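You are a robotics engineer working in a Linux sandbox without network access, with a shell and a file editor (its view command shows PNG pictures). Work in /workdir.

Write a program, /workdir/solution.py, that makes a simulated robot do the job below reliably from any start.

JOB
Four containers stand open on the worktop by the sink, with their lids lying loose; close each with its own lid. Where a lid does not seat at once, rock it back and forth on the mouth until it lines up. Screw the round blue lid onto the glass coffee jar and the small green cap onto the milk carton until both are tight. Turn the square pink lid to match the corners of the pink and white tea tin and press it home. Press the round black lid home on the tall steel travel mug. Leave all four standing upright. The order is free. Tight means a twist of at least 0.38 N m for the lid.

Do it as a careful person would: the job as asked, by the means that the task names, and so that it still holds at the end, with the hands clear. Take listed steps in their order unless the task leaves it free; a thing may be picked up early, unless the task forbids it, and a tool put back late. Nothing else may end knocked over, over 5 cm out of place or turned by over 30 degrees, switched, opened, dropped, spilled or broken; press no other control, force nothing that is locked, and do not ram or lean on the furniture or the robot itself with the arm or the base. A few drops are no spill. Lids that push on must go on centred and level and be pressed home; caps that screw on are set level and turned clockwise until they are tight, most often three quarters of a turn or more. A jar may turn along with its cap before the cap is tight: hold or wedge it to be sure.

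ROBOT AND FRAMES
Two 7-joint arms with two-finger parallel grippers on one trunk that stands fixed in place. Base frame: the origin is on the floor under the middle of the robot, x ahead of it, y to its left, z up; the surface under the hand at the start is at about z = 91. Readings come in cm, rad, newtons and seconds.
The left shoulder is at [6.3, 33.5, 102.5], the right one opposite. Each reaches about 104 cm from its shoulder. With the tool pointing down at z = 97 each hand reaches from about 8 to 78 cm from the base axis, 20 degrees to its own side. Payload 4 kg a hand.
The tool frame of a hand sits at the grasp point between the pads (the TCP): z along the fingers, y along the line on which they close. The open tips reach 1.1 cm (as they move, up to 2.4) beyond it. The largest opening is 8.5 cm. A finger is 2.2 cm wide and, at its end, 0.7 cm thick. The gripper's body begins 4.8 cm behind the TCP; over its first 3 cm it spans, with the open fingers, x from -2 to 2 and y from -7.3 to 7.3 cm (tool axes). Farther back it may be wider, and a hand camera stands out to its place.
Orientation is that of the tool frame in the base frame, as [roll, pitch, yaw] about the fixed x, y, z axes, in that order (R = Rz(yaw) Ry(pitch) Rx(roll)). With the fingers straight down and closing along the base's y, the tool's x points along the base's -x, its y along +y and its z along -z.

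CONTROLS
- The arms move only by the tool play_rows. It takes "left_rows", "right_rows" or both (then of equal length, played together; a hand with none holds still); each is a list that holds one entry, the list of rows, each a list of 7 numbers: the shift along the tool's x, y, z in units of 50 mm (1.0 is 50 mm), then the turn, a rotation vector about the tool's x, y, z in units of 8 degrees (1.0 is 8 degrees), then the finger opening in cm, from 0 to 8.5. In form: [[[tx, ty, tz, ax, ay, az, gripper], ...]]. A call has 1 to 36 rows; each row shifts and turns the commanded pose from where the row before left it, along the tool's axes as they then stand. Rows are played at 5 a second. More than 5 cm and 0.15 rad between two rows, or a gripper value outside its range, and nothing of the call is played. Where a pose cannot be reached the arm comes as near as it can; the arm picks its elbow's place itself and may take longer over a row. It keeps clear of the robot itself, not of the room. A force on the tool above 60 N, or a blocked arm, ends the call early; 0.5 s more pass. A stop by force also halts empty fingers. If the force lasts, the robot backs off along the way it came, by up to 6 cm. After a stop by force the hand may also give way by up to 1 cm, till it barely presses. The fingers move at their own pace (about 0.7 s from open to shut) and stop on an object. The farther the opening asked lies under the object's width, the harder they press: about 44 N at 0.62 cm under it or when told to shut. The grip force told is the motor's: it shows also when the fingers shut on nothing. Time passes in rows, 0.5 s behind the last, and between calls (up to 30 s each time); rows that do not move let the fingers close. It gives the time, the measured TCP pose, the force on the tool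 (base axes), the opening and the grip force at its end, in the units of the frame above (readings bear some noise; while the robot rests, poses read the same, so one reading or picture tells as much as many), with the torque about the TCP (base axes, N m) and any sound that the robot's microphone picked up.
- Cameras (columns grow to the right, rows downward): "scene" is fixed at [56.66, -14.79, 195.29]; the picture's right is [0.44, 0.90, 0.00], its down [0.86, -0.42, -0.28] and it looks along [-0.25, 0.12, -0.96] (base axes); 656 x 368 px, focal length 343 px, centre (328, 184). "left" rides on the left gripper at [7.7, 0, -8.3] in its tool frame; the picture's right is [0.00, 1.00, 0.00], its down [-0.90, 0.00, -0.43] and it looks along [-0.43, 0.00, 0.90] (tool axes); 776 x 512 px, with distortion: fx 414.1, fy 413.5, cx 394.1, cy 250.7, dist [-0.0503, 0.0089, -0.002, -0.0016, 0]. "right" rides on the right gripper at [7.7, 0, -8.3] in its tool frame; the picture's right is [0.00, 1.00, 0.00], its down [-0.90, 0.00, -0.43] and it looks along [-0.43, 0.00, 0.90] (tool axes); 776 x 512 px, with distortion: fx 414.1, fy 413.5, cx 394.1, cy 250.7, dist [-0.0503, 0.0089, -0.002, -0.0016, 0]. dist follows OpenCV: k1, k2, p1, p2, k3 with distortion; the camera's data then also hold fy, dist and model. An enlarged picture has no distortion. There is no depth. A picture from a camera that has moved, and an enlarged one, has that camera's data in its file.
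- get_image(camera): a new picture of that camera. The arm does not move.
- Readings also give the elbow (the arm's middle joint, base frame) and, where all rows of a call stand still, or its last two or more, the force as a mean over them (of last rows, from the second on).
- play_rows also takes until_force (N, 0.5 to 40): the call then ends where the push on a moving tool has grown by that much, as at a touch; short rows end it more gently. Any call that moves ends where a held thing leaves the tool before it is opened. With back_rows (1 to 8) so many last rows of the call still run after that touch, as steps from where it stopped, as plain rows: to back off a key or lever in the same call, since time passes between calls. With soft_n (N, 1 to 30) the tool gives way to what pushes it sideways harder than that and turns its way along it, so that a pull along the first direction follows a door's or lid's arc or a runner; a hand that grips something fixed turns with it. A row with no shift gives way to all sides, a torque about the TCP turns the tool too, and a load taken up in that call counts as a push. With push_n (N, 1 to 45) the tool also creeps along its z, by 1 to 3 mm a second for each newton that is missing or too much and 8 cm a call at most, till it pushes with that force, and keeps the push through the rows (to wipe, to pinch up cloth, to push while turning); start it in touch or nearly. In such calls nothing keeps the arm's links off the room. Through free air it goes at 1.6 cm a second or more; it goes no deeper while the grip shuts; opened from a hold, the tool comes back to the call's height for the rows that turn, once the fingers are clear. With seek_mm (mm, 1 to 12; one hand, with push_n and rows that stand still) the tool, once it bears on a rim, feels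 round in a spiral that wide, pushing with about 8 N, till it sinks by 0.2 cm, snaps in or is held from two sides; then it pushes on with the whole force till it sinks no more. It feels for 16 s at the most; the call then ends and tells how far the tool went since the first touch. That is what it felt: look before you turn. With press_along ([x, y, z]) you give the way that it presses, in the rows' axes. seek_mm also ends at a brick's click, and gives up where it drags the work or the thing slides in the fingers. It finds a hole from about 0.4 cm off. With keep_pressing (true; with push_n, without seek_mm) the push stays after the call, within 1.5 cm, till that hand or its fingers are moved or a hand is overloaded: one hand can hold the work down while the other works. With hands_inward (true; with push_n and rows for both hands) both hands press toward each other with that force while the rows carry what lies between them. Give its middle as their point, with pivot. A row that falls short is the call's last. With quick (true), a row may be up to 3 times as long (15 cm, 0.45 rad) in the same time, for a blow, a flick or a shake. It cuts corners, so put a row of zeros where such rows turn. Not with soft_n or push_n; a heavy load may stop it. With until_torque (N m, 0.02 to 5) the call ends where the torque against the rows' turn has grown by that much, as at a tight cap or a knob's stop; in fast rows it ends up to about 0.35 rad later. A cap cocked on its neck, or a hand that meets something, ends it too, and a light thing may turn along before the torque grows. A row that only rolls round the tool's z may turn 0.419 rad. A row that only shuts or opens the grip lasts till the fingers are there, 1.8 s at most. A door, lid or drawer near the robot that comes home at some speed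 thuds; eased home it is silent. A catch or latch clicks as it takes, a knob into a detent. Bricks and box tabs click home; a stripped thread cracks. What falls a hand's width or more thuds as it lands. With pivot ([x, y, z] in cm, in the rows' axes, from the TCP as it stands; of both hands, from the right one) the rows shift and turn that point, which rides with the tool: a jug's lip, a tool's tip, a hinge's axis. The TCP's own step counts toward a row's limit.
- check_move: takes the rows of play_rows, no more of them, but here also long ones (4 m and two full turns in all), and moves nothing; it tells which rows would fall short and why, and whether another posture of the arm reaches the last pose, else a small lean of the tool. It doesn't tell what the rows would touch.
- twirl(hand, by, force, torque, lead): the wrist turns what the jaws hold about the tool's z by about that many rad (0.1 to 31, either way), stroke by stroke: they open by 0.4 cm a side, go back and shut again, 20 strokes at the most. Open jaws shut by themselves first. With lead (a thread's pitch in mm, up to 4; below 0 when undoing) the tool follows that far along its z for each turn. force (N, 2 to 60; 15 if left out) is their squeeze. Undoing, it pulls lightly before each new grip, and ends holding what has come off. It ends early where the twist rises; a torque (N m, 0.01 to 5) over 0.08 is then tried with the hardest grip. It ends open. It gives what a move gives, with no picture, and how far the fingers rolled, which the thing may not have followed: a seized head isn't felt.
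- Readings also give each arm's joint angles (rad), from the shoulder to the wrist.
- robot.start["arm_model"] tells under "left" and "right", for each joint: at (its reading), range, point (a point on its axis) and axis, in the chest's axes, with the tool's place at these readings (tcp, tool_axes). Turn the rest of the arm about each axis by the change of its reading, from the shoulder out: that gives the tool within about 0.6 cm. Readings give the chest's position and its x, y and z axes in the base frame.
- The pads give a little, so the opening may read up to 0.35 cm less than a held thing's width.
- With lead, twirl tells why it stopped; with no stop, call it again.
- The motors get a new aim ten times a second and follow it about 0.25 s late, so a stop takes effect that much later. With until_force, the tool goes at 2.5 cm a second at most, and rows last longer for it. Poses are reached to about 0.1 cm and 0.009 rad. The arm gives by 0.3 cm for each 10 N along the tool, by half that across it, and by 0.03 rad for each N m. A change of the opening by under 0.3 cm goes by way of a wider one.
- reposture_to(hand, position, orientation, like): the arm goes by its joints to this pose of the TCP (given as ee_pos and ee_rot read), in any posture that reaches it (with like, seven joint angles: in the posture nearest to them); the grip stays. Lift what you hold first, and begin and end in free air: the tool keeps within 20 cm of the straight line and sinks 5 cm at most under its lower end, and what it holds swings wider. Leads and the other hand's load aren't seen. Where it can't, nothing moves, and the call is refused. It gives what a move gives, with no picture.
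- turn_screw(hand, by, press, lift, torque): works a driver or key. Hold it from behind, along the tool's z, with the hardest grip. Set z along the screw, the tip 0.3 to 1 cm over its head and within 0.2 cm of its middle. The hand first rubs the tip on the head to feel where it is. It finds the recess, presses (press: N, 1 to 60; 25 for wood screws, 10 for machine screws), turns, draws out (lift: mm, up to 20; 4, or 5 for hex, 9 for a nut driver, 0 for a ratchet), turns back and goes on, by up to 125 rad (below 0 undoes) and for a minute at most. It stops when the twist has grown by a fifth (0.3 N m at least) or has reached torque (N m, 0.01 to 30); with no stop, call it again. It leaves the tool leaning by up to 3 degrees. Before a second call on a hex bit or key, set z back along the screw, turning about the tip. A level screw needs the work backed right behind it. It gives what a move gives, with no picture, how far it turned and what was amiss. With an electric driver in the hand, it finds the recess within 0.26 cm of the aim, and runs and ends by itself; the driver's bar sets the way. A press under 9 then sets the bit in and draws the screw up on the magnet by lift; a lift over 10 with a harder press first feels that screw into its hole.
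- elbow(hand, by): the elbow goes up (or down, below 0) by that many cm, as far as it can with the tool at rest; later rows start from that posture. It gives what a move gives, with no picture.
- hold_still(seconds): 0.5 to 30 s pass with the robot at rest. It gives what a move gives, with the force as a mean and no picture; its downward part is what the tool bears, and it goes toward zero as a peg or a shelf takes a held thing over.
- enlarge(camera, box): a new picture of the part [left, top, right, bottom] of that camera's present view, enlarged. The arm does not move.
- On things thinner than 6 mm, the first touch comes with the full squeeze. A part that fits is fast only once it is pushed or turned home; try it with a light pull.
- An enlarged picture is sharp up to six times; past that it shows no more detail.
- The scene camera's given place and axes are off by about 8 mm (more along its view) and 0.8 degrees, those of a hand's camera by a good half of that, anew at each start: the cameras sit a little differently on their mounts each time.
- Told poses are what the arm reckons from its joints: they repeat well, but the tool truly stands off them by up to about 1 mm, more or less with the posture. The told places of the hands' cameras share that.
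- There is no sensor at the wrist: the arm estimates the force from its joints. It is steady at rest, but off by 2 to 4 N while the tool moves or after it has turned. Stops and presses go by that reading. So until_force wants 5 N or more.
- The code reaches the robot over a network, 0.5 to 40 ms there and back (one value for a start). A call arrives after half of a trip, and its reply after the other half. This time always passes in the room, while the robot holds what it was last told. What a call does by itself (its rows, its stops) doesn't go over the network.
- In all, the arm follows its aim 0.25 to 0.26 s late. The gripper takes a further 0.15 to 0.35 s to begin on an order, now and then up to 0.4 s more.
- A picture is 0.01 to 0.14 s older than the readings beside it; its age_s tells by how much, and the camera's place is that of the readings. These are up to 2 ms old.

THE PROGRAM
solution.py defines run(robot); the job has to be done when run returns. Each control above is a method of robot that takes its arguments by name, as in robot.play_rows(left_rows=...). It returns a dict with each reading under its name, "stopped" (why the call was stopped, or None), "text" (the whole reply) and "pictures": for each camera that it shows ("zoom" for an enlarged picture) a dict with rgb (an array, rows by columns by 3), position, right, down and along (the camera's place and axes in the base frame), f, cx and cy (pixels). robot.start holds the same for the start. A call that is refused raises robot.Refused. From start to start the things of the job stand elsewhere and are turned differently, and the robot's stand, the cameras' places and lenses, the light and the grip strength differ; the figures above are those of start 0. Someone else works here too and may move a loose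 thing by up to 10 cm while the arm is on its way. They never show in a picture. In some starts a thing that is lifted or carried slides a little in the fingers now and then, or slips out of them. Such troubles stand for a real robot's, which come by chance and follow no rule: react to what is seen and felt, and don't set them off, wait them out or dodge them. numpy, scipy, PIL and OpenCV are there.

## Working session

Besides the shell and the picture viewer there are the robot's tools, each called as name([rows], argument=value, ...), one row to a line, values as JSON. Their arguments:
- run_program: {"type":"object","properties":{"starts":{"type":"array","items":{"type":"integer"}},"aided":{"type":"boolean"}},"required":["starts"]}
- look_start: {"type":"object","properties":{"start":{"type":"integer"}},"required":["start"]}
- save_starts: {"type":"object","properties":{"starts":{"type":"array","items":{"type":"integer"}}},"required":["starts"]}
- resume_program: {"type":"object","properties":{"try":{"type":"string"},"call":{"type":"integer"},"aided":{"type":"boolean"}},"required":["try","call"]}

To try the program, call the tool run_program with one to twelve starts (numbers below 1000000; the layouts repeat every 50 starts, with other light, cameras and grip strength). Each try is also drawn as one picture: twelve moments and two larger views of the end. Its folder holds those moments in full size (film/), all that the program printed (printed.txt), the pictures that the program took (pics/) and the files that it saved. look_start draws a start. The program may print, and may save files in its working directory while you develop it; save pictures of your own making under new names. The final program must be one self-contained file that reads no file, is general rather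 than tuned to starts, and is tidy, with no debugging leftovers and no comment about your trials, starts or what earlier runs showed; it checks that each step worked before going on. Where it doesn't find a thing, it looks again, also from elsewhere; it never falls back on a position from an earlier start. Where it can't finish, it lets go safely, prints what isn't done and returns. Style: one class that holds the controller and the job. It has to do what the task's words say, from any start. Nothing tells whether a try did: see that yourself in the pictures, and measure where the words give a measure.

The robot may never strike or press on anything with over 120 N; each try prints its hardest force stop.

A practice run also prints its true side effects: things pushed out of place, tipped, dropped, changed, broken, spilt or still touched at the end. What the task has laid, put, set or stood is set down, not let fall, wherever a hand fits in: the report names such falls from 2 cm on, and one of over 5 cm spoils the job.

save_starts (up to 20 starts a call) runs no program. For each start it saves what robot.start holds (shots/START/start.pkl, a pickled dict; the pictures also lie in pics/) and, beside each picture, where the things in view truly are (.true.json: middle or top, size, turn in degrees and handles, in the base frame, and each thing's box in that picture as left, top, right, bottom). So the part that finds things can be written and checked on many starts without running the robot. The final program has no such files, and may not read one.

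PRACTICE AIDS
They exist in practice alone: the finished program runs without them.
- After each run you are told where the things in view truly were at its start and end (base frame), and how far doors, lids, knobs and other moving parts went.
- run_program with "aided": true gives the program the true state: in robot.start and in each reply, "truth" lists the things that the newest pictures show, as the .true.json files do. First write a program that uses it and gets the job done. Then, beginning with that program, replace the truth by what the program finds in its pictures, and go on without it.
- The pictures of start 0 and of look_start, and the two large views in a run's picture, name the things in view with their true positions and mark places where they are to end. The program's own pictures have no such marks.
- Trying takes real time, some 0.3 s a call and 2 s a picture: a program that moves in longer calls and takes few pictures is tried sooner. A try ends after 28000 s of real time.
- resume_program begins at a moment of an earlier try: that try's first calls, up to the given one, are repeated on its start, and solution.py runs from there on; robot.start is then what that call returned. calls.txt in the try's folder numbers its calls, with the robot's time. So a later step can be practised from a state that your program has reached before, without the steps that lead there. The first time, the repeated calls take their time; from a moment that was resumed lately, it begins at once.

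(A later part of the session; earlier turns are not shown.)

run_program(starts=[151,152,153,154], aided=true)

```text
start 151: the program ran to its end; ended at 681 s after 411 calls; force stops 0; side effects: milk is still touched; milk/cap is still touched; picture: runs/014_start151/film.png
truly, at the start (base frame, cm): coffee jar middle [58.2, -14.0, 99.1], turned -150.0 degrees; tea tin middle [66.6, -29.8, 96.6], turned -22.0 degrees; long life milk carton middle [55.0, -1.7, 101.1], turned -78.0 degrees; travel mug middle [75.1, 22.8, 98.6], turned -33.0 degrees; lid middle [38.0, -9.0, 92.3], turned 90.0 degrees; lid middle [38.0, 21.0, 92.5], turned 90.0 degrees; lid middle [40.0, -23.0, 91.9], turned 90.0 degrees; lid middle [38.0, 5.0, 91.5], turned 90.0 degrees
truly, at the end (base frame, cm): coffee jar middle [58.2, -13.9, 99.1], turned -156.0 degrees; tea tin middle [66.6, -29.8, 96.6], turned -22.0 degrees; long life milk carton middle [55.0, -1.0, 101.2], turned -92.0 degrees; travel mug middle [75.1, 22.8, 98.6], turned -33.0 degrees; lid middle [55.2, -0.8, 111.2], turned -149.0 degrees; lid middle [58.2, -13.9, 106.4], turned 175.0 degrees; top left service counter drawer middle [52.5, 3.4, 78.7], slid to 0.0 (shut 0.0, open 47.5); lid middle [82.0, -4.9, 112.0], turned 90.0 degrees; water bottle middle [82.0, -4.9, 101.6], turned 90.0 degrees; lid middle [75.1, 22.8, 107.2], turned 151.0 degrees; washing-up liquid pump middle [76.7, -24.9, 109.4], slid to -0.0 (shut 0.0, open 1.3); lid middle [66.6, -29.8, 101.8], turned 68.0 degrees; sponge middle [82.0, -15.9, 92.6]; second left service counter drawer middle [52.5, 3.4, 64.2], slid to 0.0 (shut 0.0, open 47.5); washing-up liquid middle [77.8, -24.9, 98.6], turned 90.0 degrees
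truly, parts that move: washing-up liquid pump slides from 0 (shut) to 13 (open) mm: -0 at the start, -0 to -0 on the way, -0 at the end; tap spout turns from 0 (shut) to 60 (open) degrees: 0 at the start, 0 to 0 on the way, 0 at the end; top left service counter drawer slides from 0 (shut) to 475 (open) mm: 0 at the start, 0 to 0 on the way, 0 at the end; second left service counter drawer slides from 0 (shut) to 475 (open) mm: 0 at the start, 0 to 0 on the way, 0 at the end; tap lever turns from 0 (shut) to 40 (open) degrees: -0 at the start, -0 to -0 on the way, -0 at the end
EXC stopped in row 11 (right hand): the held thing left the tool; the commanded pose is now the measured one

start 152: the program ran to its end; ended at 620 s after 407 calls; force stops 0; side effects: coffee jar is still touched; coffee jar/cap is still touched; picture: runs/014_start152/film.png
truly, at the start (base frame, cm): coffee jar middle [52.2, -19.3, 99.1], turned 179.0 degrees; tea tin middle [70.6, -18.1, 96.6], turned 104.0 degrees; long life milk carton middle [60.0, 3.4, 101.1], turned 80.0 degrees; travel mug middle [51.3, 22.2, 98.6], turned 58.0 degrees; lid middle [38.0, 16.0, 92.5], turned 90.0 degrees; lid middle [38.0, -14.0, 92.3], turned 90.0 degrees; lid middle [38.0, 0.0, 91.5], turned 90.0 degrees; lid middle [40.0, -28.0, 91.9], turned 90.0 degrees
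truly, at the end (base frame, cm): coffee jar middle [51.4, -18.4, 103.6], turned 127.0 degrees; tea tin middle [70.6, -18.1, 96.6], turned 104.0 degrees; long life milk carton middle [61.9, 2.8, 101.1], turned 74.0 degrees; travel mug middle [51.3, 22.2, 98.6], turned 58.0 degrees; lid middle [51.4, -17.9, 110.8], turned 113.0 degrees; lid middle [70.6, -18.1, 101.7], turned 14.0 degrees; lid middle [38.0, 0.0, 91.5], turned 90.0 degrees; washing-up liquid pump middle [80.4, -25.0, 109.4], slid to -0.0 (shut 0.0, open 1.3); washing-up liquid middle [81.5, -25.0, 98.6], turned 90.0 degrees; sponge middle [85.7, -16.0, 92.6]; water bottle middle [85.7, -5.0, 101.6], turned 90.0 degrees; lid middle [51.3, 22.2, 107.0], turned 90.0 degrees; plug middle [82.2, -47.1, 92.6], turned -90.0 degrees
truly, parts that move: washing-up liquid pump slides from 0 (shut) to 13 (open) mm: -0 at the start, -0 to -0 on the way, -0 at the end; tap spout turns from 0 (shut) to 60 (open) degrees: 0 at the start, 0 to 0 on the way, 0 at the end
EXC stopped in row 5 (right hand): the arm was blocked; the commanded pose is now the measured one

start 153: the program ran to its end; ended at 637 s after 411 calls; force stops 0; side effects: coffee jar is still touched; coffee jar/cap is still touched; picture: runs/014_start153/film.png
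truly, at the start (base frame, cm): coffee jar middle [58.0, -12.5, 99.1], turned 43.0 degrees; tea tin middle [66.1, -24.7, 96.6], turned -25.0 degrees; long life milk carton middle [69.3, 8.8, 101.1], turned -120.0 degrees; travel mug middle [51.5, 23.3, 98.6], turned 39.0 degrees; lid middle [38.0, -9.0, 92.3], turned 90.0 degrees; lid middle [38.0, 21.0, 92.5], turned 90.0 degrees; lid middle [40.0, -23.0, 91.9], turned 90.0 degrees; lid middle [38.0, 5.0, 91.5], turned 90.0 degrees
truly, at the end (base frame, cm): coffee jar middle [57.3, -13.3, 102.1], turned -15.0 degrees; tea tin middle [66.2, -24.7, 96.6], turned -25.0 degrees; long life milk carton middle [69.3, 8.8, 101.1], turned -120.0 degrees; travel mug middle [51.5, 23.3, 98.6], turned 40.0 degrees; lid middle [57.3, -13.3, 109.3], turned 122.0 degrees; lid middle [66.2, -24.7, 101.7], turned -25.0 degrees; washing-up liquid pump middle [76.7, -25.8, 109.4], slid to -0.0 (shut 0.0, open 1.3); washing-up liquid middle [77.8, -25.8, 98.6], turned 90.0 degrees; lid middle [82.0, -5.8, 112.0], turned 90.0 degrees; water bottle middle [82.0, -5.8, 101.6], turned 90.0 degrees; sponge middle [82.0, -16.8, 92.6]; top left service counter drawer middle [52.5, 3.4, 78.7], slid to 0.0 (shut 0.0, open 47.5); lid middle [38.0, 5.0, 91.5], turned 90.0 degrees; lid middle [51.5, 23.3, 107.0], turned 105.0 degrees; plug middle [82.2, -42.0, 92.6], turned -90.0 degrees; second left service counter drawer middle [52.5, 3.4, 64.2], slid to 0.0 (shut 0.0, open 47.5)
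truly, parts that move: washing-up liquid pump slides from 0 (shut) to 13 (open) mm: -0 at the start, -0 to -0 on the way, -0 at the end; tap spout turns from 0 (shut) to 60 (open) degrees: 0 at the start, 0 to 0 on the way, 0 at the end; top left service counter drawer slides from 0 (shut) to 475 (open) mm: 0 at the start, 0 to 0 on the way, 0 at the end; second left service counter drawer slides from 0 (shut) to 475 (open) mm: 0 at the start, 0 to 0 on the way, 0 at the end
EXC stopped in row 5 (right hand): the arm was blocked; the commanded pose is now the measured one

start 154: the program ran to its end; ended at 541 s after 335 calls; force stops 0; side effects: coffee jar is still touched; coffee jar/cap is still touched; picture: runs/014_start154/film.png
truly, at the start (base frame, cm): coffee jar middle [46.3, -1.9, 99.1], turned -170.0 degrees; tea tin middle [55.3, -19.7, 96.6], turned -119.0 degrees; long life milk carton middle [48.5, 18.9, 101.1], turned 79.0 degrees; travel mug middle [61.4, 16.3, 98.6], turned 148.0 degrees; lid middle [33.0, 21.0, 92.5], turned 90.0 degrees; lid middle [33.0, -9.0, 92.3], turned 90.0 degrees; lid middle [35.0, -23.0, 91.9], turned 90.0 degrees; lid middle [33.0, 5.0, 91.5], turned 90.0 degrees; washing-up liquid pump middle [71.7, -24.5, 109.4], slid to -0.0 (shut 0.0, open 1.3)
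truly, at the end (base frame, cm): coffee jar middle [47.2, -4.0, 99.3], turned 143.0 degrees; tea tin middle [55.3, -19.7, 96.6], turned -119.0 degrees; long life milk carton middle [48.5, 18.9, 101.1], turned 79.0 degrees; travel mug middle [61.4, 16.3, 98.6], turned 148.0 degrees; lid middle [47.1, -4.4, 106.5], turned 118.0 degrees; lid middle [55.3, -19.7, 101.7], turned 61.0 degrees; lid middle [33.0, 5.0, 91.5], turned 90.0 degrees; lid middle [61.4, 16.3, 107.0], turned 115.0 degrees; water bottle middle [77.0, -4.5, 101.6], turned 90.0 degrees; lid middle [77.0, -4.5, 112.0], turned 90.0 degrees; washing-up liquid pump middle [71.7, -24.5, 109.4], slid to -0.0 (shut 0.0, open 1.3); washing-up liquid middle [72.8, -24.5, 98.6], turned 90.0 degrees; sponge middle [77.0, -15.5, 92.6]
truly, parts that move: washing-up liquid pump slides from 0 (shut) to 13 (open) mm: -0 at the start, -0 to -0 on the way, -0 at the end; tap spout turns from 0 (shut) to 60 (open) degrees: 0 at the start, 0 to 0 on the way, 0 at the end
EXC stopped in row 10 (left hand): the held thing left the tool; the commanded pose is now the measured one
```

```bash
cd /workdir; grep -h "^END\|^PLAN\|^twist\|MOVED\|JOINTS" runs/014*/log.txt | cut -c1-150; sed -n 1,95p runs/014_start152/log.txt | grep -v "^[0-9]* [0-9.]* shoot" | cut -c1-235 | sed 's/ T \[[^]]*\]//' | tail -62
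```

```text
JOINTS [-0.794, -0.141, 0.009, 1.379, -0.129, 1.78, 0.77]
JOINTS [-0.794, -0.141, 0.007, 1.375, -0.127, 1.782, 0.768]
JOINTS [-0.885, -0.141, -0.063, 1.377, -0.14, 1.782, 0.784]
JOINTS [-0.817, -0.14, -0.01, 1.374, -0.131, 1.785, 0.77]
PLAN right [70.  0. 87. 10.  0.] -55.0 28.0 40.0 6.85989743635364
twist -0.03190000000000001 49.93112753450563
twist -0.13137000000000001 99.67122708109666
twist -0.00651999999999997 149.57667227113012
twist 0.06546999999999997 199.60404190606587
twist 0.07205999999999999 249.418040716501
twist 0.71436 298.02791980058595
PLAN left [ 0.   0.  75.   7.5  0. ] 90.0 28.0 120.0 3.0280347362474433
twist -0.03406000000000001 129.8517438576622
twist 0.17335 252.0274117234731
twist -0.18485999999999997 265.6047382801971
twist 0.06824000000000002 278.47228819498156
twist 0.005580000000000005 291.191733521133
twist -0.05387000000000001 304.1655394945004
twist -0.19721000000000005 317.0905666663581
twist -0.11463999999999999 330.3591870377341
twist 0.12168 343.53929118070766
twist 0.15954999999999997 356.89859941428
twist -0.00279000000000002 369.7657866658474
twist -0.11167999999999996 384.09164580067716
twist -0.08382999999999996 397.55474385055436
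twist -0.28788 410.50856915667777
END closed {'pink', 'black', 'blue'} real 1153 robot 680.9
JOINTS [-0.785, -0.14, 0.01, 1.377, -0.122, 1.782, 0.764]
JOINTS [-0.777, -0.143, 0.016, 1.375, -0.12, 1.782, 0.757]
JOINTS [-0.869, -0.141, -0.052, 1.377, -0.134, 1.78, 0.782]
JOINTS [-0.822, -0.138, -0.01, 1.375, -0.134, 1.785, 0.775]
JOINTS [-0.791, -0.138, 0.007, 1.374, -0.126, 1.785, 0.761]
PLAN left [-60.   0.  87.   7.   0.] -22.5 15.0 75.0 4.179178447040703
twist 0.03894000000000006 84.6960179772644
twist -0.07126999999999988 169.50619781114256
twist -0.025429999999999994 216.91072807826845
twist -0.13038 229.55476962003388
twist -0.37007000000000007 242.35941444023462
twist -0.20989 254.8253975521997
twist -0.1402 267.55159273476664
twist -0.08935 279.9398087089927
twist 0.08060000000000002 291.23702674895117
twist -0.04184000000000002 303.2572521677454
twist 0.08087000000000001 314.6421766032247
twist 0.18842 326.03211565403075
twist 0.13992 338.2737680346547
twist 0.0005900000000000072 350.224883766758
twist 0.010989999999999972 363.21329539284767
twist -0.13989 376.08114359716024
twist -0.14052 388.9792261182664
twist -0.40975 402.9051960557635
twist -0.1599 415.97181737949705
twist -0.50977 428.88501728091774
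twist -0.34066 440.9871064334294
twist 0.07035000000000001 453.13655465305214
twist 0.07041000000000001 465.0942381439518
twist 0.06034000000000001 477.3288637640982
twist -0.07969000000000004 489.47928058423884
twist -0.3472399999999999 501.7532570752898
END closed {'black', 'pink'} real 1009 robot 619.9
JOINTS [-0.808, -0.14, -0.007, 1.375, -0.126, 1.784, 0.771]
JOINTS [-0.808, -0.141, -0.002, 1.375, -0.133, 1.782, 0.771]
JOINTS [-0.862, -0.145, -0.047, 1.379, -0.136, 1.777, 0.778]
JOINTS [-0.881, -0.141, -0.065, 1.375, -0.136, 1.784, 0.778]
JOINTS [-0.763, -0.145, 0.026, 1.381, -0.12, 1.777, 0.754]
PLAN left [-20.   0.  87.   7.   0.] 22.5 15.0 75.0 3.707493181747843
twist 0.048870000000000066 84.93735997483755
twist 0.03870000000000005 170.22211470654537
twist -0.07099 204.5060687467975
twist -0.39087999999999995 229.7636903331258
twist -0.03977999999999998 242.31398994276066
twist -0.019449999999999995 254.56507280564588
twist 0.040909999999999974 266.8169494353103
twist 0.060540000000000004 278.7833405963922
twist -0.020139999999999995 290.2240001480768
twist 0.04067999999999997 302.80351965041626
twist -0.04050999999999999 314.7377561957987
twist -0.05013999999999999 327.2437159078501
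twist -0.05138999999999996 339.1767178247707
twist -0.02015999999999998 351.43093278507604
twist 0.03118999999999996 363.72086441711696
twist -0.009710000000000024 375.7523261334868
twist -0.6320600000000001 388.0100458485677
twist -0.12168999999999999 401.2471663098667
twist -0.03059999999999999 413.50254886160633
twist 0.010649999999999979 425.6573557392395
twist -0.009680000000000029 437.54621691468884
twist 0.08034999999999999 449.3727714404584
twist -0.03905 461.31322241953154
twist 0.14020999999999995 473.058205238336
twist 0.06011 485.1016364864015
twist -0.07006999999999998 496.90563435897224
twist -0.019470000000000015 509.62782130714635
END closed {'black', 'pink'} real 1031 robot 636.5
JOINTS [-0.799, -0.143, 0.0, 1.381, -0.124, 1.777, 0.761]
JOINTS [-0.812, -0.141, -0.007, 1.375, -0.129, 1.784, 0.764]
JOINTS [-0.829, -0.14, -0.019, 1.377, -0.134, 1.784, 0.771]
JOINTS [-0.787, -0.141, 0.017, 1.379, -0.131, 1.78, 0.77]
PLAN right [70.  0. 73. 10.  0.] -67.5 28.0 75.0 4.715933497606543
twist -0.019340000000000003 84.99981233044538
twist 0.05610999999999999 169.82977183475867
twist -0.34625000000000006 217.12563685333953
twist -0.24780000000000002 229.64832261214295
twist -0.13190000000000007 242.03233933496617
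twist -0.15025000000000002 254.6993118103152
twist 0.26021000000000005 267.3905827852171
twist 0.11025000000000001 279.1411549120139
twist -0.03164000000000002 290.9165983615231
twist -0.23873000000000003 303.7024088342357
twist 0.028739999999999995 318.2320584971884
twist -0.33772 330.61679851330945
twist -0.6446600000000001 344.1467433188741
twist -0.17176000000000002 357.2963805298806
twist -0.40514000000000017 369.5639449613947
twist 0.25629 380.68788788389725
twist -0.32902000000000003 392.9937861753878
twist -0.5827900000000003 405.9161351942313
twist -0.56949 422.67494173763794
twist -0.75142 445.5582118071575
END closed {'pink', 'black'} real 927 robot 540.9
31 54.6 pick/take/approach/move r [ 39.99 -29.76 119.9   89.89  22.12  -0.02] F [-3.8, -2.7, 2.1] w 8.51  
32 63.3 pick/take/approach/feel_to/move r [ 39.94 -29.82  99.53  89.93  22.12   0.08] F [-0.2, -0.3, 1.2] w 8.51  soap[81.5, -25.0, 98.6]y90t0z91.0 
33 64.3 pick/take/shoot r [ 39.94 -29.83  99.56  89.89  22.12  -0.02] F [-0.2, -0.2, 0.7] w 8.51  
34 get_image pick/take/shoot 
35 66.9 pick/take/settle/feel_to/move r [ 39.92 -27.94  94.57  89.93  22.12   0.08] F [0.3, 1.8, 0.4] w 8.51  
36 68.1 pick/take/settle/feel_to/move r [ 40.04 -27.96  94.71  89.89  22.12  -0.02] F [0.4, 0.5, -0.5] w 8.51  
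37 69.2 pick/take/settle/feel_to/move r [ 40.05 -27.92  94.6   90.38  21.6   -0.08] F [0.0, -0.1, 0.4] w 8.51  
38 70.5 pick/take/settle/feel_to/move r [ 39.94 -27.85  92.8   89.93  22.12   0.08] F [1.1, -1.8, -0.4] w 8.51  
39 71.6 pick/take/settle/feel_to/move r [ 40.03 -27.97  92.91  89.91  22.12   0.02] F [-0.8, 1.1, -0.5] w 8.51  
40 72.7 pick/take/settle/feel_to/move r [ 40.01 -27.95  92.8   89.91  22.12   0.02] F [0.6, -0.1, 0.2] w 8.51  
41 74.4 pick/take/grip/fingers r [ 40.01 -27.95  92.81  89.91  22.12   0.02] F [0.9, -0.3, 0.5] w 8.16  
42 77.3 pick/move r [ 40.05 -27.91 120.01  90.26  21.83   0.19] F [1.1, -0.6, -0.5] w 8.16  pink[40.0, -27.9, 119.1]y90t0z118.2 
43 81.3 put/approach/move r [ 62.08 -20.2  119.99  14.04  22.12   0.14] F [-1.6, 0.4, 0.6] w 8.16  pink[62.0, -20.2, 119.1]y14t0z118.2 bottle[85.7, -5.0, 101.6]y90t0z91.0 
44 85.4 put/approach/feel_to/move r [ 61.99 -20.32 111.14  14.07  21.6    0.08] F [1.1, -1.3, -0.3] w 8.16  pink[61.9, -20.3, 110.3]y14t1z109.3 
45 86.4 put/shoot r [ 61.99 -20.32 111.19  14.07  21.6    0.08] F [1.1, -0.9, -0.1] w 8.16  
46 get_image put/shoot 
LOAD [-0.72 -0.04  1.6 ] [-0.73 -0.    1.66]
47 91.3 put/feel_to/move r [ 70.67 -18.18 105.09  13.99  22.     0.02] F [-0.3, -0.6, -0.2] w 8.16  pink[70.6, -18.2, 104.2]y14t0z103.3 
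48 92.3 put/shoot r [ 70.66 -18.16 105.1   13.99  22.     0.02] F [-0.4, -0.6, 0.0] w 8.16  pink[70.6, -18.1, 104.2]y14t0z103.3 
49 get_image put/shoot 
LOAD [-0.71 -0.07  1.65] [-0.73 -0.    1.66]
50 93.5 put/settle/feel_to/move r [ 70.65 -18.15 104.48  13.99  22.     0.02] F [0.0, 1.3, 0.7] w 8.16  pink[70.6, -18.1, 103.6]y14t0z102.7 
51 96.2 put/move r [ 70.66 -18.14 103.05  13.97  22.52  -0.03] F [0.8, -0.3, -0.3] w 8.16  pink[70.6, -18.1, 102.2]y14t0z101.2 
52 97.7 put r [ 70.71 -18.11 102.73  13.99  22.69   0.03] F [-0.6, -0.9, 6.0] w 8.16  pink[70.6, -18.1, 101.8]y14t0z100.9 
53 98.7 put/shoot r [ 70.72 -18.1  102.73  13.99  22.69   0.03] F [-0.4, -0.8, 6.1] w 8.16  pink[70.6, -18.1, 101.8]y14t1z100.9 
54 get_image put/shoot 
LOAD [-0.8  -0.03  1.61] [-0.71 -0.07  1.65]
55 100.9 put/fingers r [ 70.72 -18.11 102.76  13.97  22.4   -0.02] F [1.0, -1.0, -1.1] w 8.51  pink[70.6, -18.1, 101.8]y14t0z100.9 
56 102.4 put/press/move r [ 70.66 -18.15 106.38  13.99  22.52   0.03] F [1.3, -1.3, -2.5] w 8.51  
57 104.7 put/press/fingers r [ 70.67 -18.16 106.37  13.99  22.52   0.03] F [1.5, -1.1, -2.2] w 0.53  
58 105.8 put/press/move r [ 70.23 -18.23 105.92  13.99  22.52   0.03] F [-0.1, 1.0, 0.9] w 0.53  
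59 108.4 put/press r [ 70.23 -18.11 105.17  14.06  24.29  -0.08] F [-9.4, -0.8, 34.1] w 0.48  tin[70.7, -18.1, 96.6]y104t0z91.0 pink[70.7, -18.1, 101.7]y14t0z100.8 ['heard: snap']
60 109.7 put/press/move r [ 70.27 -18.13 105.25  13.97  22.57  -0.02] F [-0.7, 0.4, 2.4] w 0.48  tin[70.6, -18.1, 96.6]y104t0z91.0 pink[70.6, -18.1, 101.7]y14t0z100.8 
61 111.4 put/move r [ 70.44 -18.11 119.73  13.99  22.4    0.03] F [0.1, 0.7, 1.0] w 0.53  
62 113.7 put/fingers r [ 70.42 -18.08 119.79  13.99  22.4    0.03] F [-0.4, 0.4, 1.5] w 8.51  
63 114.7 put/shoot r [ 70.42 -18.08 119.79  13.99  22.4    0.03] F [-0.4, 0.3, 1.4] w 8.51  
64 get_image put/shoot 
65 118.2 put/withdraw/move r [ 27.88 -49.82 124.21  -0.04   9.68  -0.26] F [-0.1, 0.4, 0.6] w 8.51  
JOINTS [-0.822, -0.138, -0.01, 1.375, -0.134, 1.785, 0.775]
66 120.0 put/withdraw r [ 27.98 -50.05 124.02  -0.08  10.03   0.2 ] F [-0.3, -0.8, 1.5] w 8.51  
67 123.4 pick/take/move l [ 36.29  16.79 119.88 -30.18  21.89   0.03] F [-0.4, -2.1, 2.4] w 8.51  
68 124.4 pick/take/shoot l [ 36.3   16.83 119.89 -30.21  22.12  -0.03] F [-1.0, -2.5, 2.0] w 8.51  
69 get_image pick/take/shoot 
70 125.6 pick/take/approach/move l [ 36.52  16.92 119.98 -30.21  22.12  -0.03] F [-3.0, -0.3, 0.3] w 8.51  
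71 134.0 pick/take/approach/feel_to/move l [ 36.25  17.   100.2  -29.76  21.72   0.08] F [1.2, -0.3, 0.5] w 8.51  
72 135.0 pick/take/shoot l [ 36.24  16.99 100.22 -29.87  21.83   0.08] F [1.1, -1.1, 0.1] w 8.51  
73 get_image pick/take/shoot 
74 137.2 pick/take/settle/feel_to/move l [ 38.12  16.03  96.54 -29.76  21.83   0.08] F [0.5, -0.7, 0.0] w 8.51  
75 138.4 pick/take/settle/feel_to/move l [ 38.09  15.99  96.52 -30.27  22.    -0.19] F [1.8, 2.0, 2.1] w 8.51  
76 139.6 pick/take/settle/feel_to/move l [ 37.99  15.9   96.53 -29.71  22.    -0.08] F [-1.0, -1.0, 1.0] w 8.51  
77 141.3 pick/take/settle/feel_to/move l [ 38.08  16.    93.54 -30.05  22.12   0.08] F [0.7, -0.2, -0.7] w 8.51  
78 142.4 pick/take/settle/feel_to/move l [ 38.09  15.89  93.58 -30.05  22.12   0.08] F [-1.1, -0.1, -1.0] w 8.51  
79 143.5 pick/take/settle/feel_to/move l [ 37.97  15.99  93.58 -30.05  22.12   0.08] F [-0.8, -1.2, 0.6] w 8.51  
80 145.2 pick/take/grip/fingers l [ 38.    16.    93.62 -30.12  21.77  -0.24] F [-1.6, 0.0, 2.1] w 8.12  
81 148.1 pick/move l [ 37.99  16.   119.96 -30.04  21.72  -0.03] F [-0.6, 1.0, 0.4] w 8.12  black[38.0, 16.0, 118.9]y90t0z117.3 
82 149.9 put/approach/move l [ 43.62  26.51 119.97 -30.07  21.77   0.03] F [-0.1, -0.7, -1.3] w 8.12  black[43.6, 26.6, 118.9]y90t0z117.3 
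83 152.4 put/approach/feel_to/move l [ 43.68  26.63 115.18 -30.09  21.72  -0.03] F [-0.9, 2.3, 1.5] w 8.12  black[43.7, 26.7, 114.1]y90t0z112.5 
84 153.4 put/shoot l [ 43.68  26.62 115.21 -30.1   21.83   0.08] F [-0.4, 3.0, 1.4] w 8.12  
85 get_image put/shoot 
LOAD [-0.99 -0.08  2.41] [-0.97 -0.    2.43]
86 158.1 put/feel_to/move l [ 51.33  22.16 109.84 -30.07  21.72   0.02] F [0.2, -1.9, -1.4] w 8.12  black[51.3, 22.2, 108.7]y90t0z107.2 
87 159.1 put/shoot l [ 51.3   22.16 109.87 -30.05  21.72   0.08] F [0.6, -2.0, -1.9] w 8.12  
```

```bash
cd /workdir && n=$(grep -n "^PLAN" runs/014_start152/log.txt | head -1 | cut -d: -f1); sed -n "$((n-16)),$((n+75))p" runs/014_start152/log.txt | grep -v "shoot" | sed 's/tighten\///; s/feel_to\/move//; s/the commanded pose is now.*//' | cut -c1-260
```

```text
LOAD [-0.44 -0.06  2.33] [-0.46  0.    2.35]
130 226.2 put/settle/ r [ 52.17 -19.34 110.04  29.99  12.09   0.37] F [0.8, 0.2, 0.2] T [0.02, 0.09, 0.03] w 6.51  blue[52.2, -19.3, 109.0]y75t0z107.7 
131 229.7 put/move r [ 52.19 -19.36 107.81  29.89  11.92  -0.09] F [-1.3, 0.3, -0.2] T [-0.09, 0.05, 0.03] w 6.51  blue[52.2, -19.3, 106.7]y75t0z105.4 
132 231.2 put r [ 52.18 -19.43 107.72  29.9   12.03  -0.03] F [-2.4, -1.9, 9.0] T [-0.06, 0.36, 0.03] w 6.51  jar[52.2, -19.4, 99.2]y179t0z91.0 blue[52.2, -19.4, 106.7]y75t0z105.3 
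LOAD [-0.46 -0.02  2.31] [-0.46  0.    2.35]
135 237.2 put/swing r [ 52.09 -19.15 107.63 -69.51  12.32  -0.03] F [0.8, -1.4, 8.5] T [-0.11, 0.47, -0.04] w 6.51  jar[52.1, -19.2, 99.1]y170t0z91.0 blue[52.1, -19.2, 106.5]y-24t0z105.2 
136 239.7 put/fingers r [ 52.09 -19.15 107.64 -69.62  12.32  -0.03] F [1.3, -0.5, 0.2] T [-0.03, 0.34, -0.16] w 8.01  jar[52.1, -19.2, 99.1]y169t0z91.0 blue[52.1, -19.2, 106.6]y-24t0z105.3 
137 241.2 put/move r [ 52.11 -19.16 119.42 -69.56  12.2   -0.03] F [1.8, 2.2, -1.2] T [-0.49, 0.29, -0.32] w 8.01  
138 242.8 put/fingers r [ 52.11 -19.16 119.43 -69.56  12.2   -0.03] F [1.7, 2.1, -1.3] T [-0.47, 0.33, -0.29] w 8.51  
141 247.0 put/withdraw/move r [ 27.84 -49.95 123.98   0.04  10.08   0.2 ] F [0.8, 0.5, -0.3] T [-0.09, 0.15, -0.13] w 8.51  
JOINTS [-0.791, -0.138, 0.007, 1.374, -0.126, 1.785, 0.761]
142 250.6 put/withdraw r [ 28.02 -50.02 123.97  -0.14   9.68   0.2 ] F [0.3, 0.2, 0.8] T [-0.12, 0.17, 0.06] w 8.51  
PLAN left [-60.   0.  87.   7.   0.] -22.5 15.0 75.0 4.179178447040703
143 255.9 approach/move l [ 50.94 -16.56 119.81 -59.73  86.69   0.21] F [1.7, 1.5, 3.3] T [0.23, 0.43, -0.22] w 8.47  
144 265.2 approach/ l [ 50.67 -16.89  97.98 -60.18  87.2    0.  ] F [0.8, 0.2, -1.7] T [-0.1, -0.12, -0.03] w 8.47  
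145 266.8 settle/ l [ 52.15 -19.31  97.99 -60.19  87.2   -0.01] F [1.1, -0.2, 0.4] T [0.07, 0.08, -0.14] w 8.47  
146 267.9 settle/ l [ 52.22 -19.25  98.08 -59.67  86.58  -0.24] F [0.1, 1.5, 2.2] T [0.3, 0.05, -0.2] w 8.47  
147 269.0 settle/ l [ 52.24 -19.28  97.99 -60.18  87.09   0.  ] F [-0.5, -1.4, -1.2] T [-0.17, -0.07, 0.14] w 8.47  
148 270.8 grip/fingers l [ 52.2  -19.29  98.02 -60.24  87.09   0.09] F [-3.5, -2.2, 0.5] T [-0.13, -0.09, 0.37] w 7.52  jar[52.2, -19.3, 99.2]y170t0z91.0 blue[52.2, -19.2, 106.6]y-24t0z105.2 
149 273.7 take/move r [ 50.77 -18.6  120.04 -22.18  15.18  -0.02] F [0.8, 0.6, 0.4] T [-0.17, 0.16, -0.08] w 8.51  jar[52.2, -19.2, 99.2]y170t0z91.0 
152 275.9 take/approach/move r [ 50.85 -18.7  119.97 -22.68  15.3    0.03] F [0.5, -0.3, -0.4] T [0.04, 0.15, -0.09] w 8.51  jar[52.2, -19.2, 99.1]y170t0z91.0 
153 278.6 take/approach/ r [ 50.77 -18.7  114.49 -22.7   14.84  -0.03] F [-0.5, 1.5, 0.7] T [-0.38, -0.14, 0.12] w 8.51  
156 281.4 take/fingers r [ 50.77 -18.67 114.52 -22.7   14.84  -0.03] F [-0.3, 1.1, 0.7] T [-0.29, -0.03, 0.05] w 8.01  
157 283.7 take/settle/ r [ 52.1  -19.17 110.27 -22.25  14.78  -0.09] F [0.5, -0.9, 0.8] T [0.21, 0.04, 0.11] w 8.01  
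158 285.2 take/settle/ r [ 52.18 -19.17 107.61 -22.55  15.13   0.09] F [0.2, 0.6, -0.6] T [-0.09, 0.11, -0.18] w 8.01  
159 286.3 take/settle/ r [ 52.08 -19.18 107.61 -22.55  15.01   0.09] F [-0.5, 0.2, -0.7] T [0.06, -0.1, -0.02] w 8.01  
160 287.4 take/settle/ r [ 52.17 -19.15 107.67 -22.55  15.01   0.09] F [0.4, -0.5, -0.6] T [0.02, 0.05, 0.05] w 8.01  jar[52.2, -19.2, 99.2]y170t0z91.0 
161 289.4 take/grip/fingers r [ 52.15 -19.17 107.71 -22.68  15.01   0.02] F [-0.4, -1.6, 0.6] T [-0.02, 0.02, -0.01] w 6.49  
162 294.5 swing r [ 52.26 -19.1  107.62 -97.38  15.07   0.09] F [2.8, 0.3, 9.3] T [-0.28, 0.17, -0.21] w 6.49  jar[52.2, -19.2, 99.1]y170t0z91.0 blue[52.2, -19.2, 106.5]y-99t0z105.2 
163 295.6 twist r [ 52.25 -19.1  107.62 -97.38  15.07   0.09] F [2.7, 0.2, 9.5] T [-0.27, 0.18, -0.18] w 6.49  
164 297.9 fingers r [ 52.26 -19.1  107.63 -97.35  15.07   0.2 ] F [1.7, 0.5, -0.6] T [-0.24, 0.19, -0.21] w 8.03  blue[52.2, -19.2, 106.5]y-98t0z105.2 
165 299.1 twist r [ 52.26 -19.1  107.63 -97.35  15.07   0.2 ] F [1.9, 0.6, -0.7] T [-0.27, 0.23, -0.22] w 8.03  jar[52.2, -19.2, 99.2]y170t0z91.0 
twist 0.03894000000000006 84.6960179772644
166 300.2 move r [ 52.14 -19.13 107.11 -97.31  15.18  -0.31] F [0.8, 0.2, 0.3] T [-0.16, 0.16, -0.17] w 8.03  jar[52.2, -19.2, 99.1]y170t0z91.0 
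167 303.1 swing r [ 52.09 -19.27 107.14 -23.08  15.01  -0.59] F [1.2, -0.6, 0.0] T [-0.13, 0.18, -0.04] w 8.03  
168 304.2 settle/ r [ 52.1  -19.23 107.72 -22.58  15.18   0.2 ] F [0.2, 0.3, 0.1] T [0.16, 0.07, -0.04] w 8.03  
169 305.3 settle/ r [ 52.17 -19.13 107.71 -22.58  15.18   0.2 ] F [-0.2, -0.3, 0.1] T [0.0, -0.04, 0.03] w 8.03  jar[52.2, -19.2, 99.2]y170t0z91.0 
170 306.4 settle/ r [ 52.18 -19.12 107.71 -22.54  14.67  -0.09] F [0.2, 0.2, -0.3] T [0.01, -0.05, -0.02] w 8.03  
171 308.1 grip/fingers r [ 52.16 -19.18 107.76 -22.57  14.67  -0.2 ] F [0.1, 0.1, -0.4] T [-0.11, 0.03, -0.12] w 6.49  
172 313.3 swing r [ 52.2  -19.15 107.67 -97.49  14.73   0.31] F [3.4, 1.9, 6.9] T [-0.38, 0.27, -0.05] w 6.49  jar[52.2, -19.2, 99.2]y169t0z91.0 blue[52.2, -19.3, 106.4]y-174t0z105.1 
173 314.4 twist r [ 52.21 -19.17 107.67 -97.75  14.61   0.2 ] F [4.2, 1.7, 6.6] T [-0.34, 0.46, -0.17] w 6.49  jar[52.2, -19.3, 99.2]y169t0z91.0 
174 316.5 fingers r [ 52.23 -19.17 107.68 -97.67  14.73   0.09] F [0.6, 1.4, -0.7] T [-0.26, 0.09, -0.09] w 8.03  
175 317.6 twist r [ 52.23 -19.17 107.67 -97.67  14.73   0.09] F [0.7, 1.3, -0.7] T [-0.24, 0.12, -0.1] w 8.03  
twist -0.07126999999999988 169.50619781114256
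176 318.8 move r [ 52.09 -19.18 107.2  -97.67  14.73   0.09] F [1.2, 1.7, -0.7] T [-0.28, 0.17, -0.17] w 8.03  
177 321.7 swing r [ 52.18 -19.17 107.26 -22.83  14.44  -0.09] F [-1.0, -0.1, -0.2] T [-0.08, -0.24, 0.03] w 8.03  jar[52.2, -19.3, 99.1]y169t0z91.0 
178 322.8 settle/ r [ 52.16 -19.21 107.74 -22.95  14.78   0.31] F [1.0, 1.3, -1.2] T [-0.14, 0.14, -0.08] w 8.03  
179 323.9 settle/ r [ 52.17 -19.21 107.63 -22.38  15.53   0.09] F [-0.3, -0.2, 0.9] T [0.05, 0.1, 0.11] w 8.03  
180 325.0 settle/ r [ 52.14 -19.08 107.7  -22.46  15.13  -0.2 ] F [0.1, -0.4, -0.5] T [0.05, -0.08, -0.04] w 8.03  
181 326.9 grip/fingers r [ 52.08 -19.16 107.74 -23.    15.07  -0.31] F [-1.2, -2.1, 1.4] T [-0.01, -0.08, 0.03] w 6.49  jar[52.3, -19.2, 99.2]y169t0z91.0 blue[52.3, -19.2, 106.4]y-174t0z105.1 
182 331.3 swing r [ 52.05 -18.92 107.7  -60.09  15.18  -0.36] F [-1.2, -2.0, 0.0] T [0.1, 0.03, 0.14] w 6.49  jar[52.1, -19.1, 99.2]y164t0z91.0 blue[52.1, -19.1, 106.4]y149t0z105.0 ['stopped in row 13 (right hand): the torque grew by the amount asked; 
183 332.4 twist r [ 52.07 -18.91 107.7  -59.97  15.18  -0.36] F [-1.5, -1.3, -0.2] T [-0.03, -0.12, -0.01] w 6.49  blue[52.2, -19.1, 106.4]y149t0z105.0 
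184 334.1 fingers r [ 52.07 -18.92 107.7  -59.97  15.18  -0.36] F [-0.2, -0.7, -0.5] T [0.06, -0.14, 0.02] w 8.01  blue[52.1, -19.1, 106.4]y149t0z105.0 
185 335.3 twist r [ 52.07 -18.92 107.7  -59.97  15.18  -0.36] F [-0.2, -0.7, -0.4] T [0.07, -0.15, 0.02] w 8.01  
twist -0.025429999999999994 216.91072807826845
186 336.4 move r [ 52.26 -19.17 107.69 -60.04  14.9    0.03] F [-0.2, 0.6, -0.1] T [-0.02, -0.14, -0.04] w 8.01  jar[52.2, -19.1, 99.2]y164t0z91.0 blue[52.2, -19.1, 106.4]y149t0z105.0 
187 338.3 swing r [ 52.23 -19.07 107.65 -22.94  15.01  -0.09] F [-0.8, -1.7, 1.2] T [0.26, -0.16, 0.09] w 8.01  jar[52.1, -19.1, 99.1]y164t0z91.0 blue[52.2, -19.1, 106.3]y149t0z105.0 
188 339.4 settle/ r [ 52.18 -19.17 107.73 -22.4   15.01   0.02] F [0.2, -0.1, -0.5] T [-0.1, -0.04, -0.06] w 8.01  jar[52.2, -19.1, 99.1]y164t0z91.0 
189 340.5 settle/ r [ 52.07 -19.2  107.72 -22.91  14.95   0.03] F [0.8, 0.7, 0.2] T [-0.06, 0.05, 0.03] w 8.01  
190 341.6 settle/ r [ 52.18 -19.19 107.72 -22.91  14.95   0.03] F [-0.6, -0.4, -0.2] T [0.05, -0.15, 0.1] w 8.01  
191 343.6 grip/fingers r [ 52.18 -19.14 107.76 -22.38  15.01   0.09] F [0.3, 2.0, 0.6] T [0.06, -0.12, 0.1] w 6.56  jar[52.1, -19.1, 99.2]y164t0z91.0 blue[52.1, -19.1, 106.3]y149t0z105.0 
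192 344.7 swing r [ 52.19 -19.16 107.74 -25.33  15.47   0.2 ] F [0.2, 2.0, -0.7] T [0.03, -0.07, -0.27] w 6.51  jar[52.1, -19.1, 99.2]y162t0z91.0 blue[52.1, -19.1, 106.4]y149t0z105.0 ['stopped in row 4 (right hand): the torque grew by the amount asked; 
193 345.9 twist r [ 52.19 -19.14 107.74 -25.33  15.47   0.2 ] F [0.0, 0.4, -0.7] T [0.02, -0.12, -0.15] w 6.51  jar[52.1, -19.1, 99.1]y162t0z91.0 
194 347.6 fingers r [ 52.18 -19.15 107.75 -24.35  15.53   0.2 ] F [-1.1, 0.7, -0.6] T [-0.12, -0.12, 0.0] w 8.01  jar[52.1, -19.1, 99.2]y162t0z91.0 blue[52.1, -19.1, 106.4]y148t0z105.0 
195 348.7 twist r [ 52.18 -19.15 107.74 -24.35  15.53   0.2 ] F [-1.0, 0.8, -0.7] T [-0.12, -0.13, -0.02] w 8.01  jar[52.1, -19.1, 99.1]y162t0z91.0 
twist -0.13038 229.55476962003388
196 349.8 move r [ 52.19 -19.14 107.74 -24.32  15.07  -0.09] F [-0.9, 0.6, -0.9] T [-0.18, -0.08, 0.03] w 8.01  jar[52.1, -19.1, 99.2]y162t0z91.0 
197 350.9 swing r [ 52.18 -19.17 107.71 -22.83  15.13  -0.09] F [-1.1, 1.0, -0.4] T [-0.11, -0.05, 0.0] w 8.01  jar[52.1, -19.1, 99.1]y162t0z91.0 
198 352.0 settle/ r [ 52.13 -19.14 107.71 -22.84  14.78   0.31] F [0.2, 0.4, -0.8] T [-0.04, 0.02, -0.05] w 8.01  
199 353.2 settle/ r [ 52.13 -19.14 107.69 -22.83  15.07  -0.09] F [0.0, -0.2, -0.1] T [0.01, 0.03, 0.04] w 8.01  
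200 354.3 settle/ r [ 52.14 -19.25 107.68 -22.31  15.13  -0.09] F [-0.2, -0.2, 0.1] T [0.05, -0.02, 0.03] w 8.01  jar[52.1, -19.1, 99.2]y162t0z91.0 
201 356.0 grip/fingers r [ 52.16 -19.15 107.75 -22.28  15.13   0.02] F [0.1, 1.5, 0.7] T [0.13, -0.18, 0.07] w 6.56  
202 357.2 swing r [ 52.17 -19.17 107.73 -25.49  15.18   0.03] F [-0.5, 0.1, 1.2] T [0.01, -0.19, -0.03] w 6.51  jar[52.1, -19.1, 99.2]y161t0z91.0 blue[52.1, -19.1, 106.4]y147t0z105.0 ['stopped in row 4 (right hand): the torque grew by the amount asked; 
203 358.3 twist r [ 52.18 -19.17 107.73 -25.49  15.18   0.03] F [-0.6, -0.4, 1.8] T [0.05, -0.11, -0.26] w 6.51  jar[52.1, -19.1, 99.1]y161t0z91.0 blue[52.1, -19.1, 106.3]y147t0z105.0 
204 360.1 fingers r [ 52.18 -19.17 107.74 -24.97  15.18   0.03] F [-0.2, -1.7, 0.8] T [0.06, -0.07, 0.12] w 8.03  jar[52.1, -19.1, 99.1]y160t0z91.0 blue[52.1, -19.1, 106.4]y147t0z105.0 
205 361.2 twist r [ 52.18 -19.17 107.73 -24.97  15.18   0.03] F [-0.1, -1.5, 0.8] T [0.05, -0.04, 0.11] w 8.03  
twist -0.37007000000000007 242.35941444023462
206 362.3 move r [ 52.18 -19.17 107.73 -24.97  15.18   0.03] F [0.1, -1.8, 0.9] T [0.09, -0.02, 0.12] w 8.03  
207 363.4 swing r [ 52.16 -19.1  107.71 -22.71  15.18  -0.09] F [0.0, -2.0, 1.7] T [0.25, -0.01, 0.06] w 8.03  
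208 364.5 settle/ r [ 52.08 -19.2  107.7  -22.79  15.24   0.03] F [-0.1, -0.7, -0.7] T [0.19, -0.06, 0.06] w 8.03  
209 365.6 settle/ r [ 52.18 -19.2  107.71 -22.31  14.9    0.37] F [0.5, -0.1, 0.0] T [-0.08, 0.01, -0.01] w 8.03  
210 366.8 settle/ r [ 52.13 -19.11 107.78 -22.63  14.9   -0.2 ] F [0.2, 0.2, -0.2] T [-0.04, 0.0, -0.01] w 8.03  jar[52.1, -19.1, 99.2]y160t0z91.0 
211 368.7 grip/fingers r [ 52.12 -19.12 107.81 -22.66  14.95  -0.31] F [-0.1, -0.1, 2.2] T [-0.03, -0.04, 0.0] w 6.56  jar[52.1, -19.1, 99.1]y161t0z91.0 blue[52.1, -19.1, 106.3]y147t0z105.0 
212 369.8 swing r [ 52.09 -19.09 107.81 -25.15  15.07  -0.2 ] F [-0.4, 0.1, 0.0] T [0.09, -0.15, -0.11] w 6.56  jar[52.0, -19.1, 99.2]y160t0z91.0 blue[52.0, -19.1, 106.4]y146t0z105.0 ['stopped in row 4 (right hand): the torque grew by the amount asked; 
```

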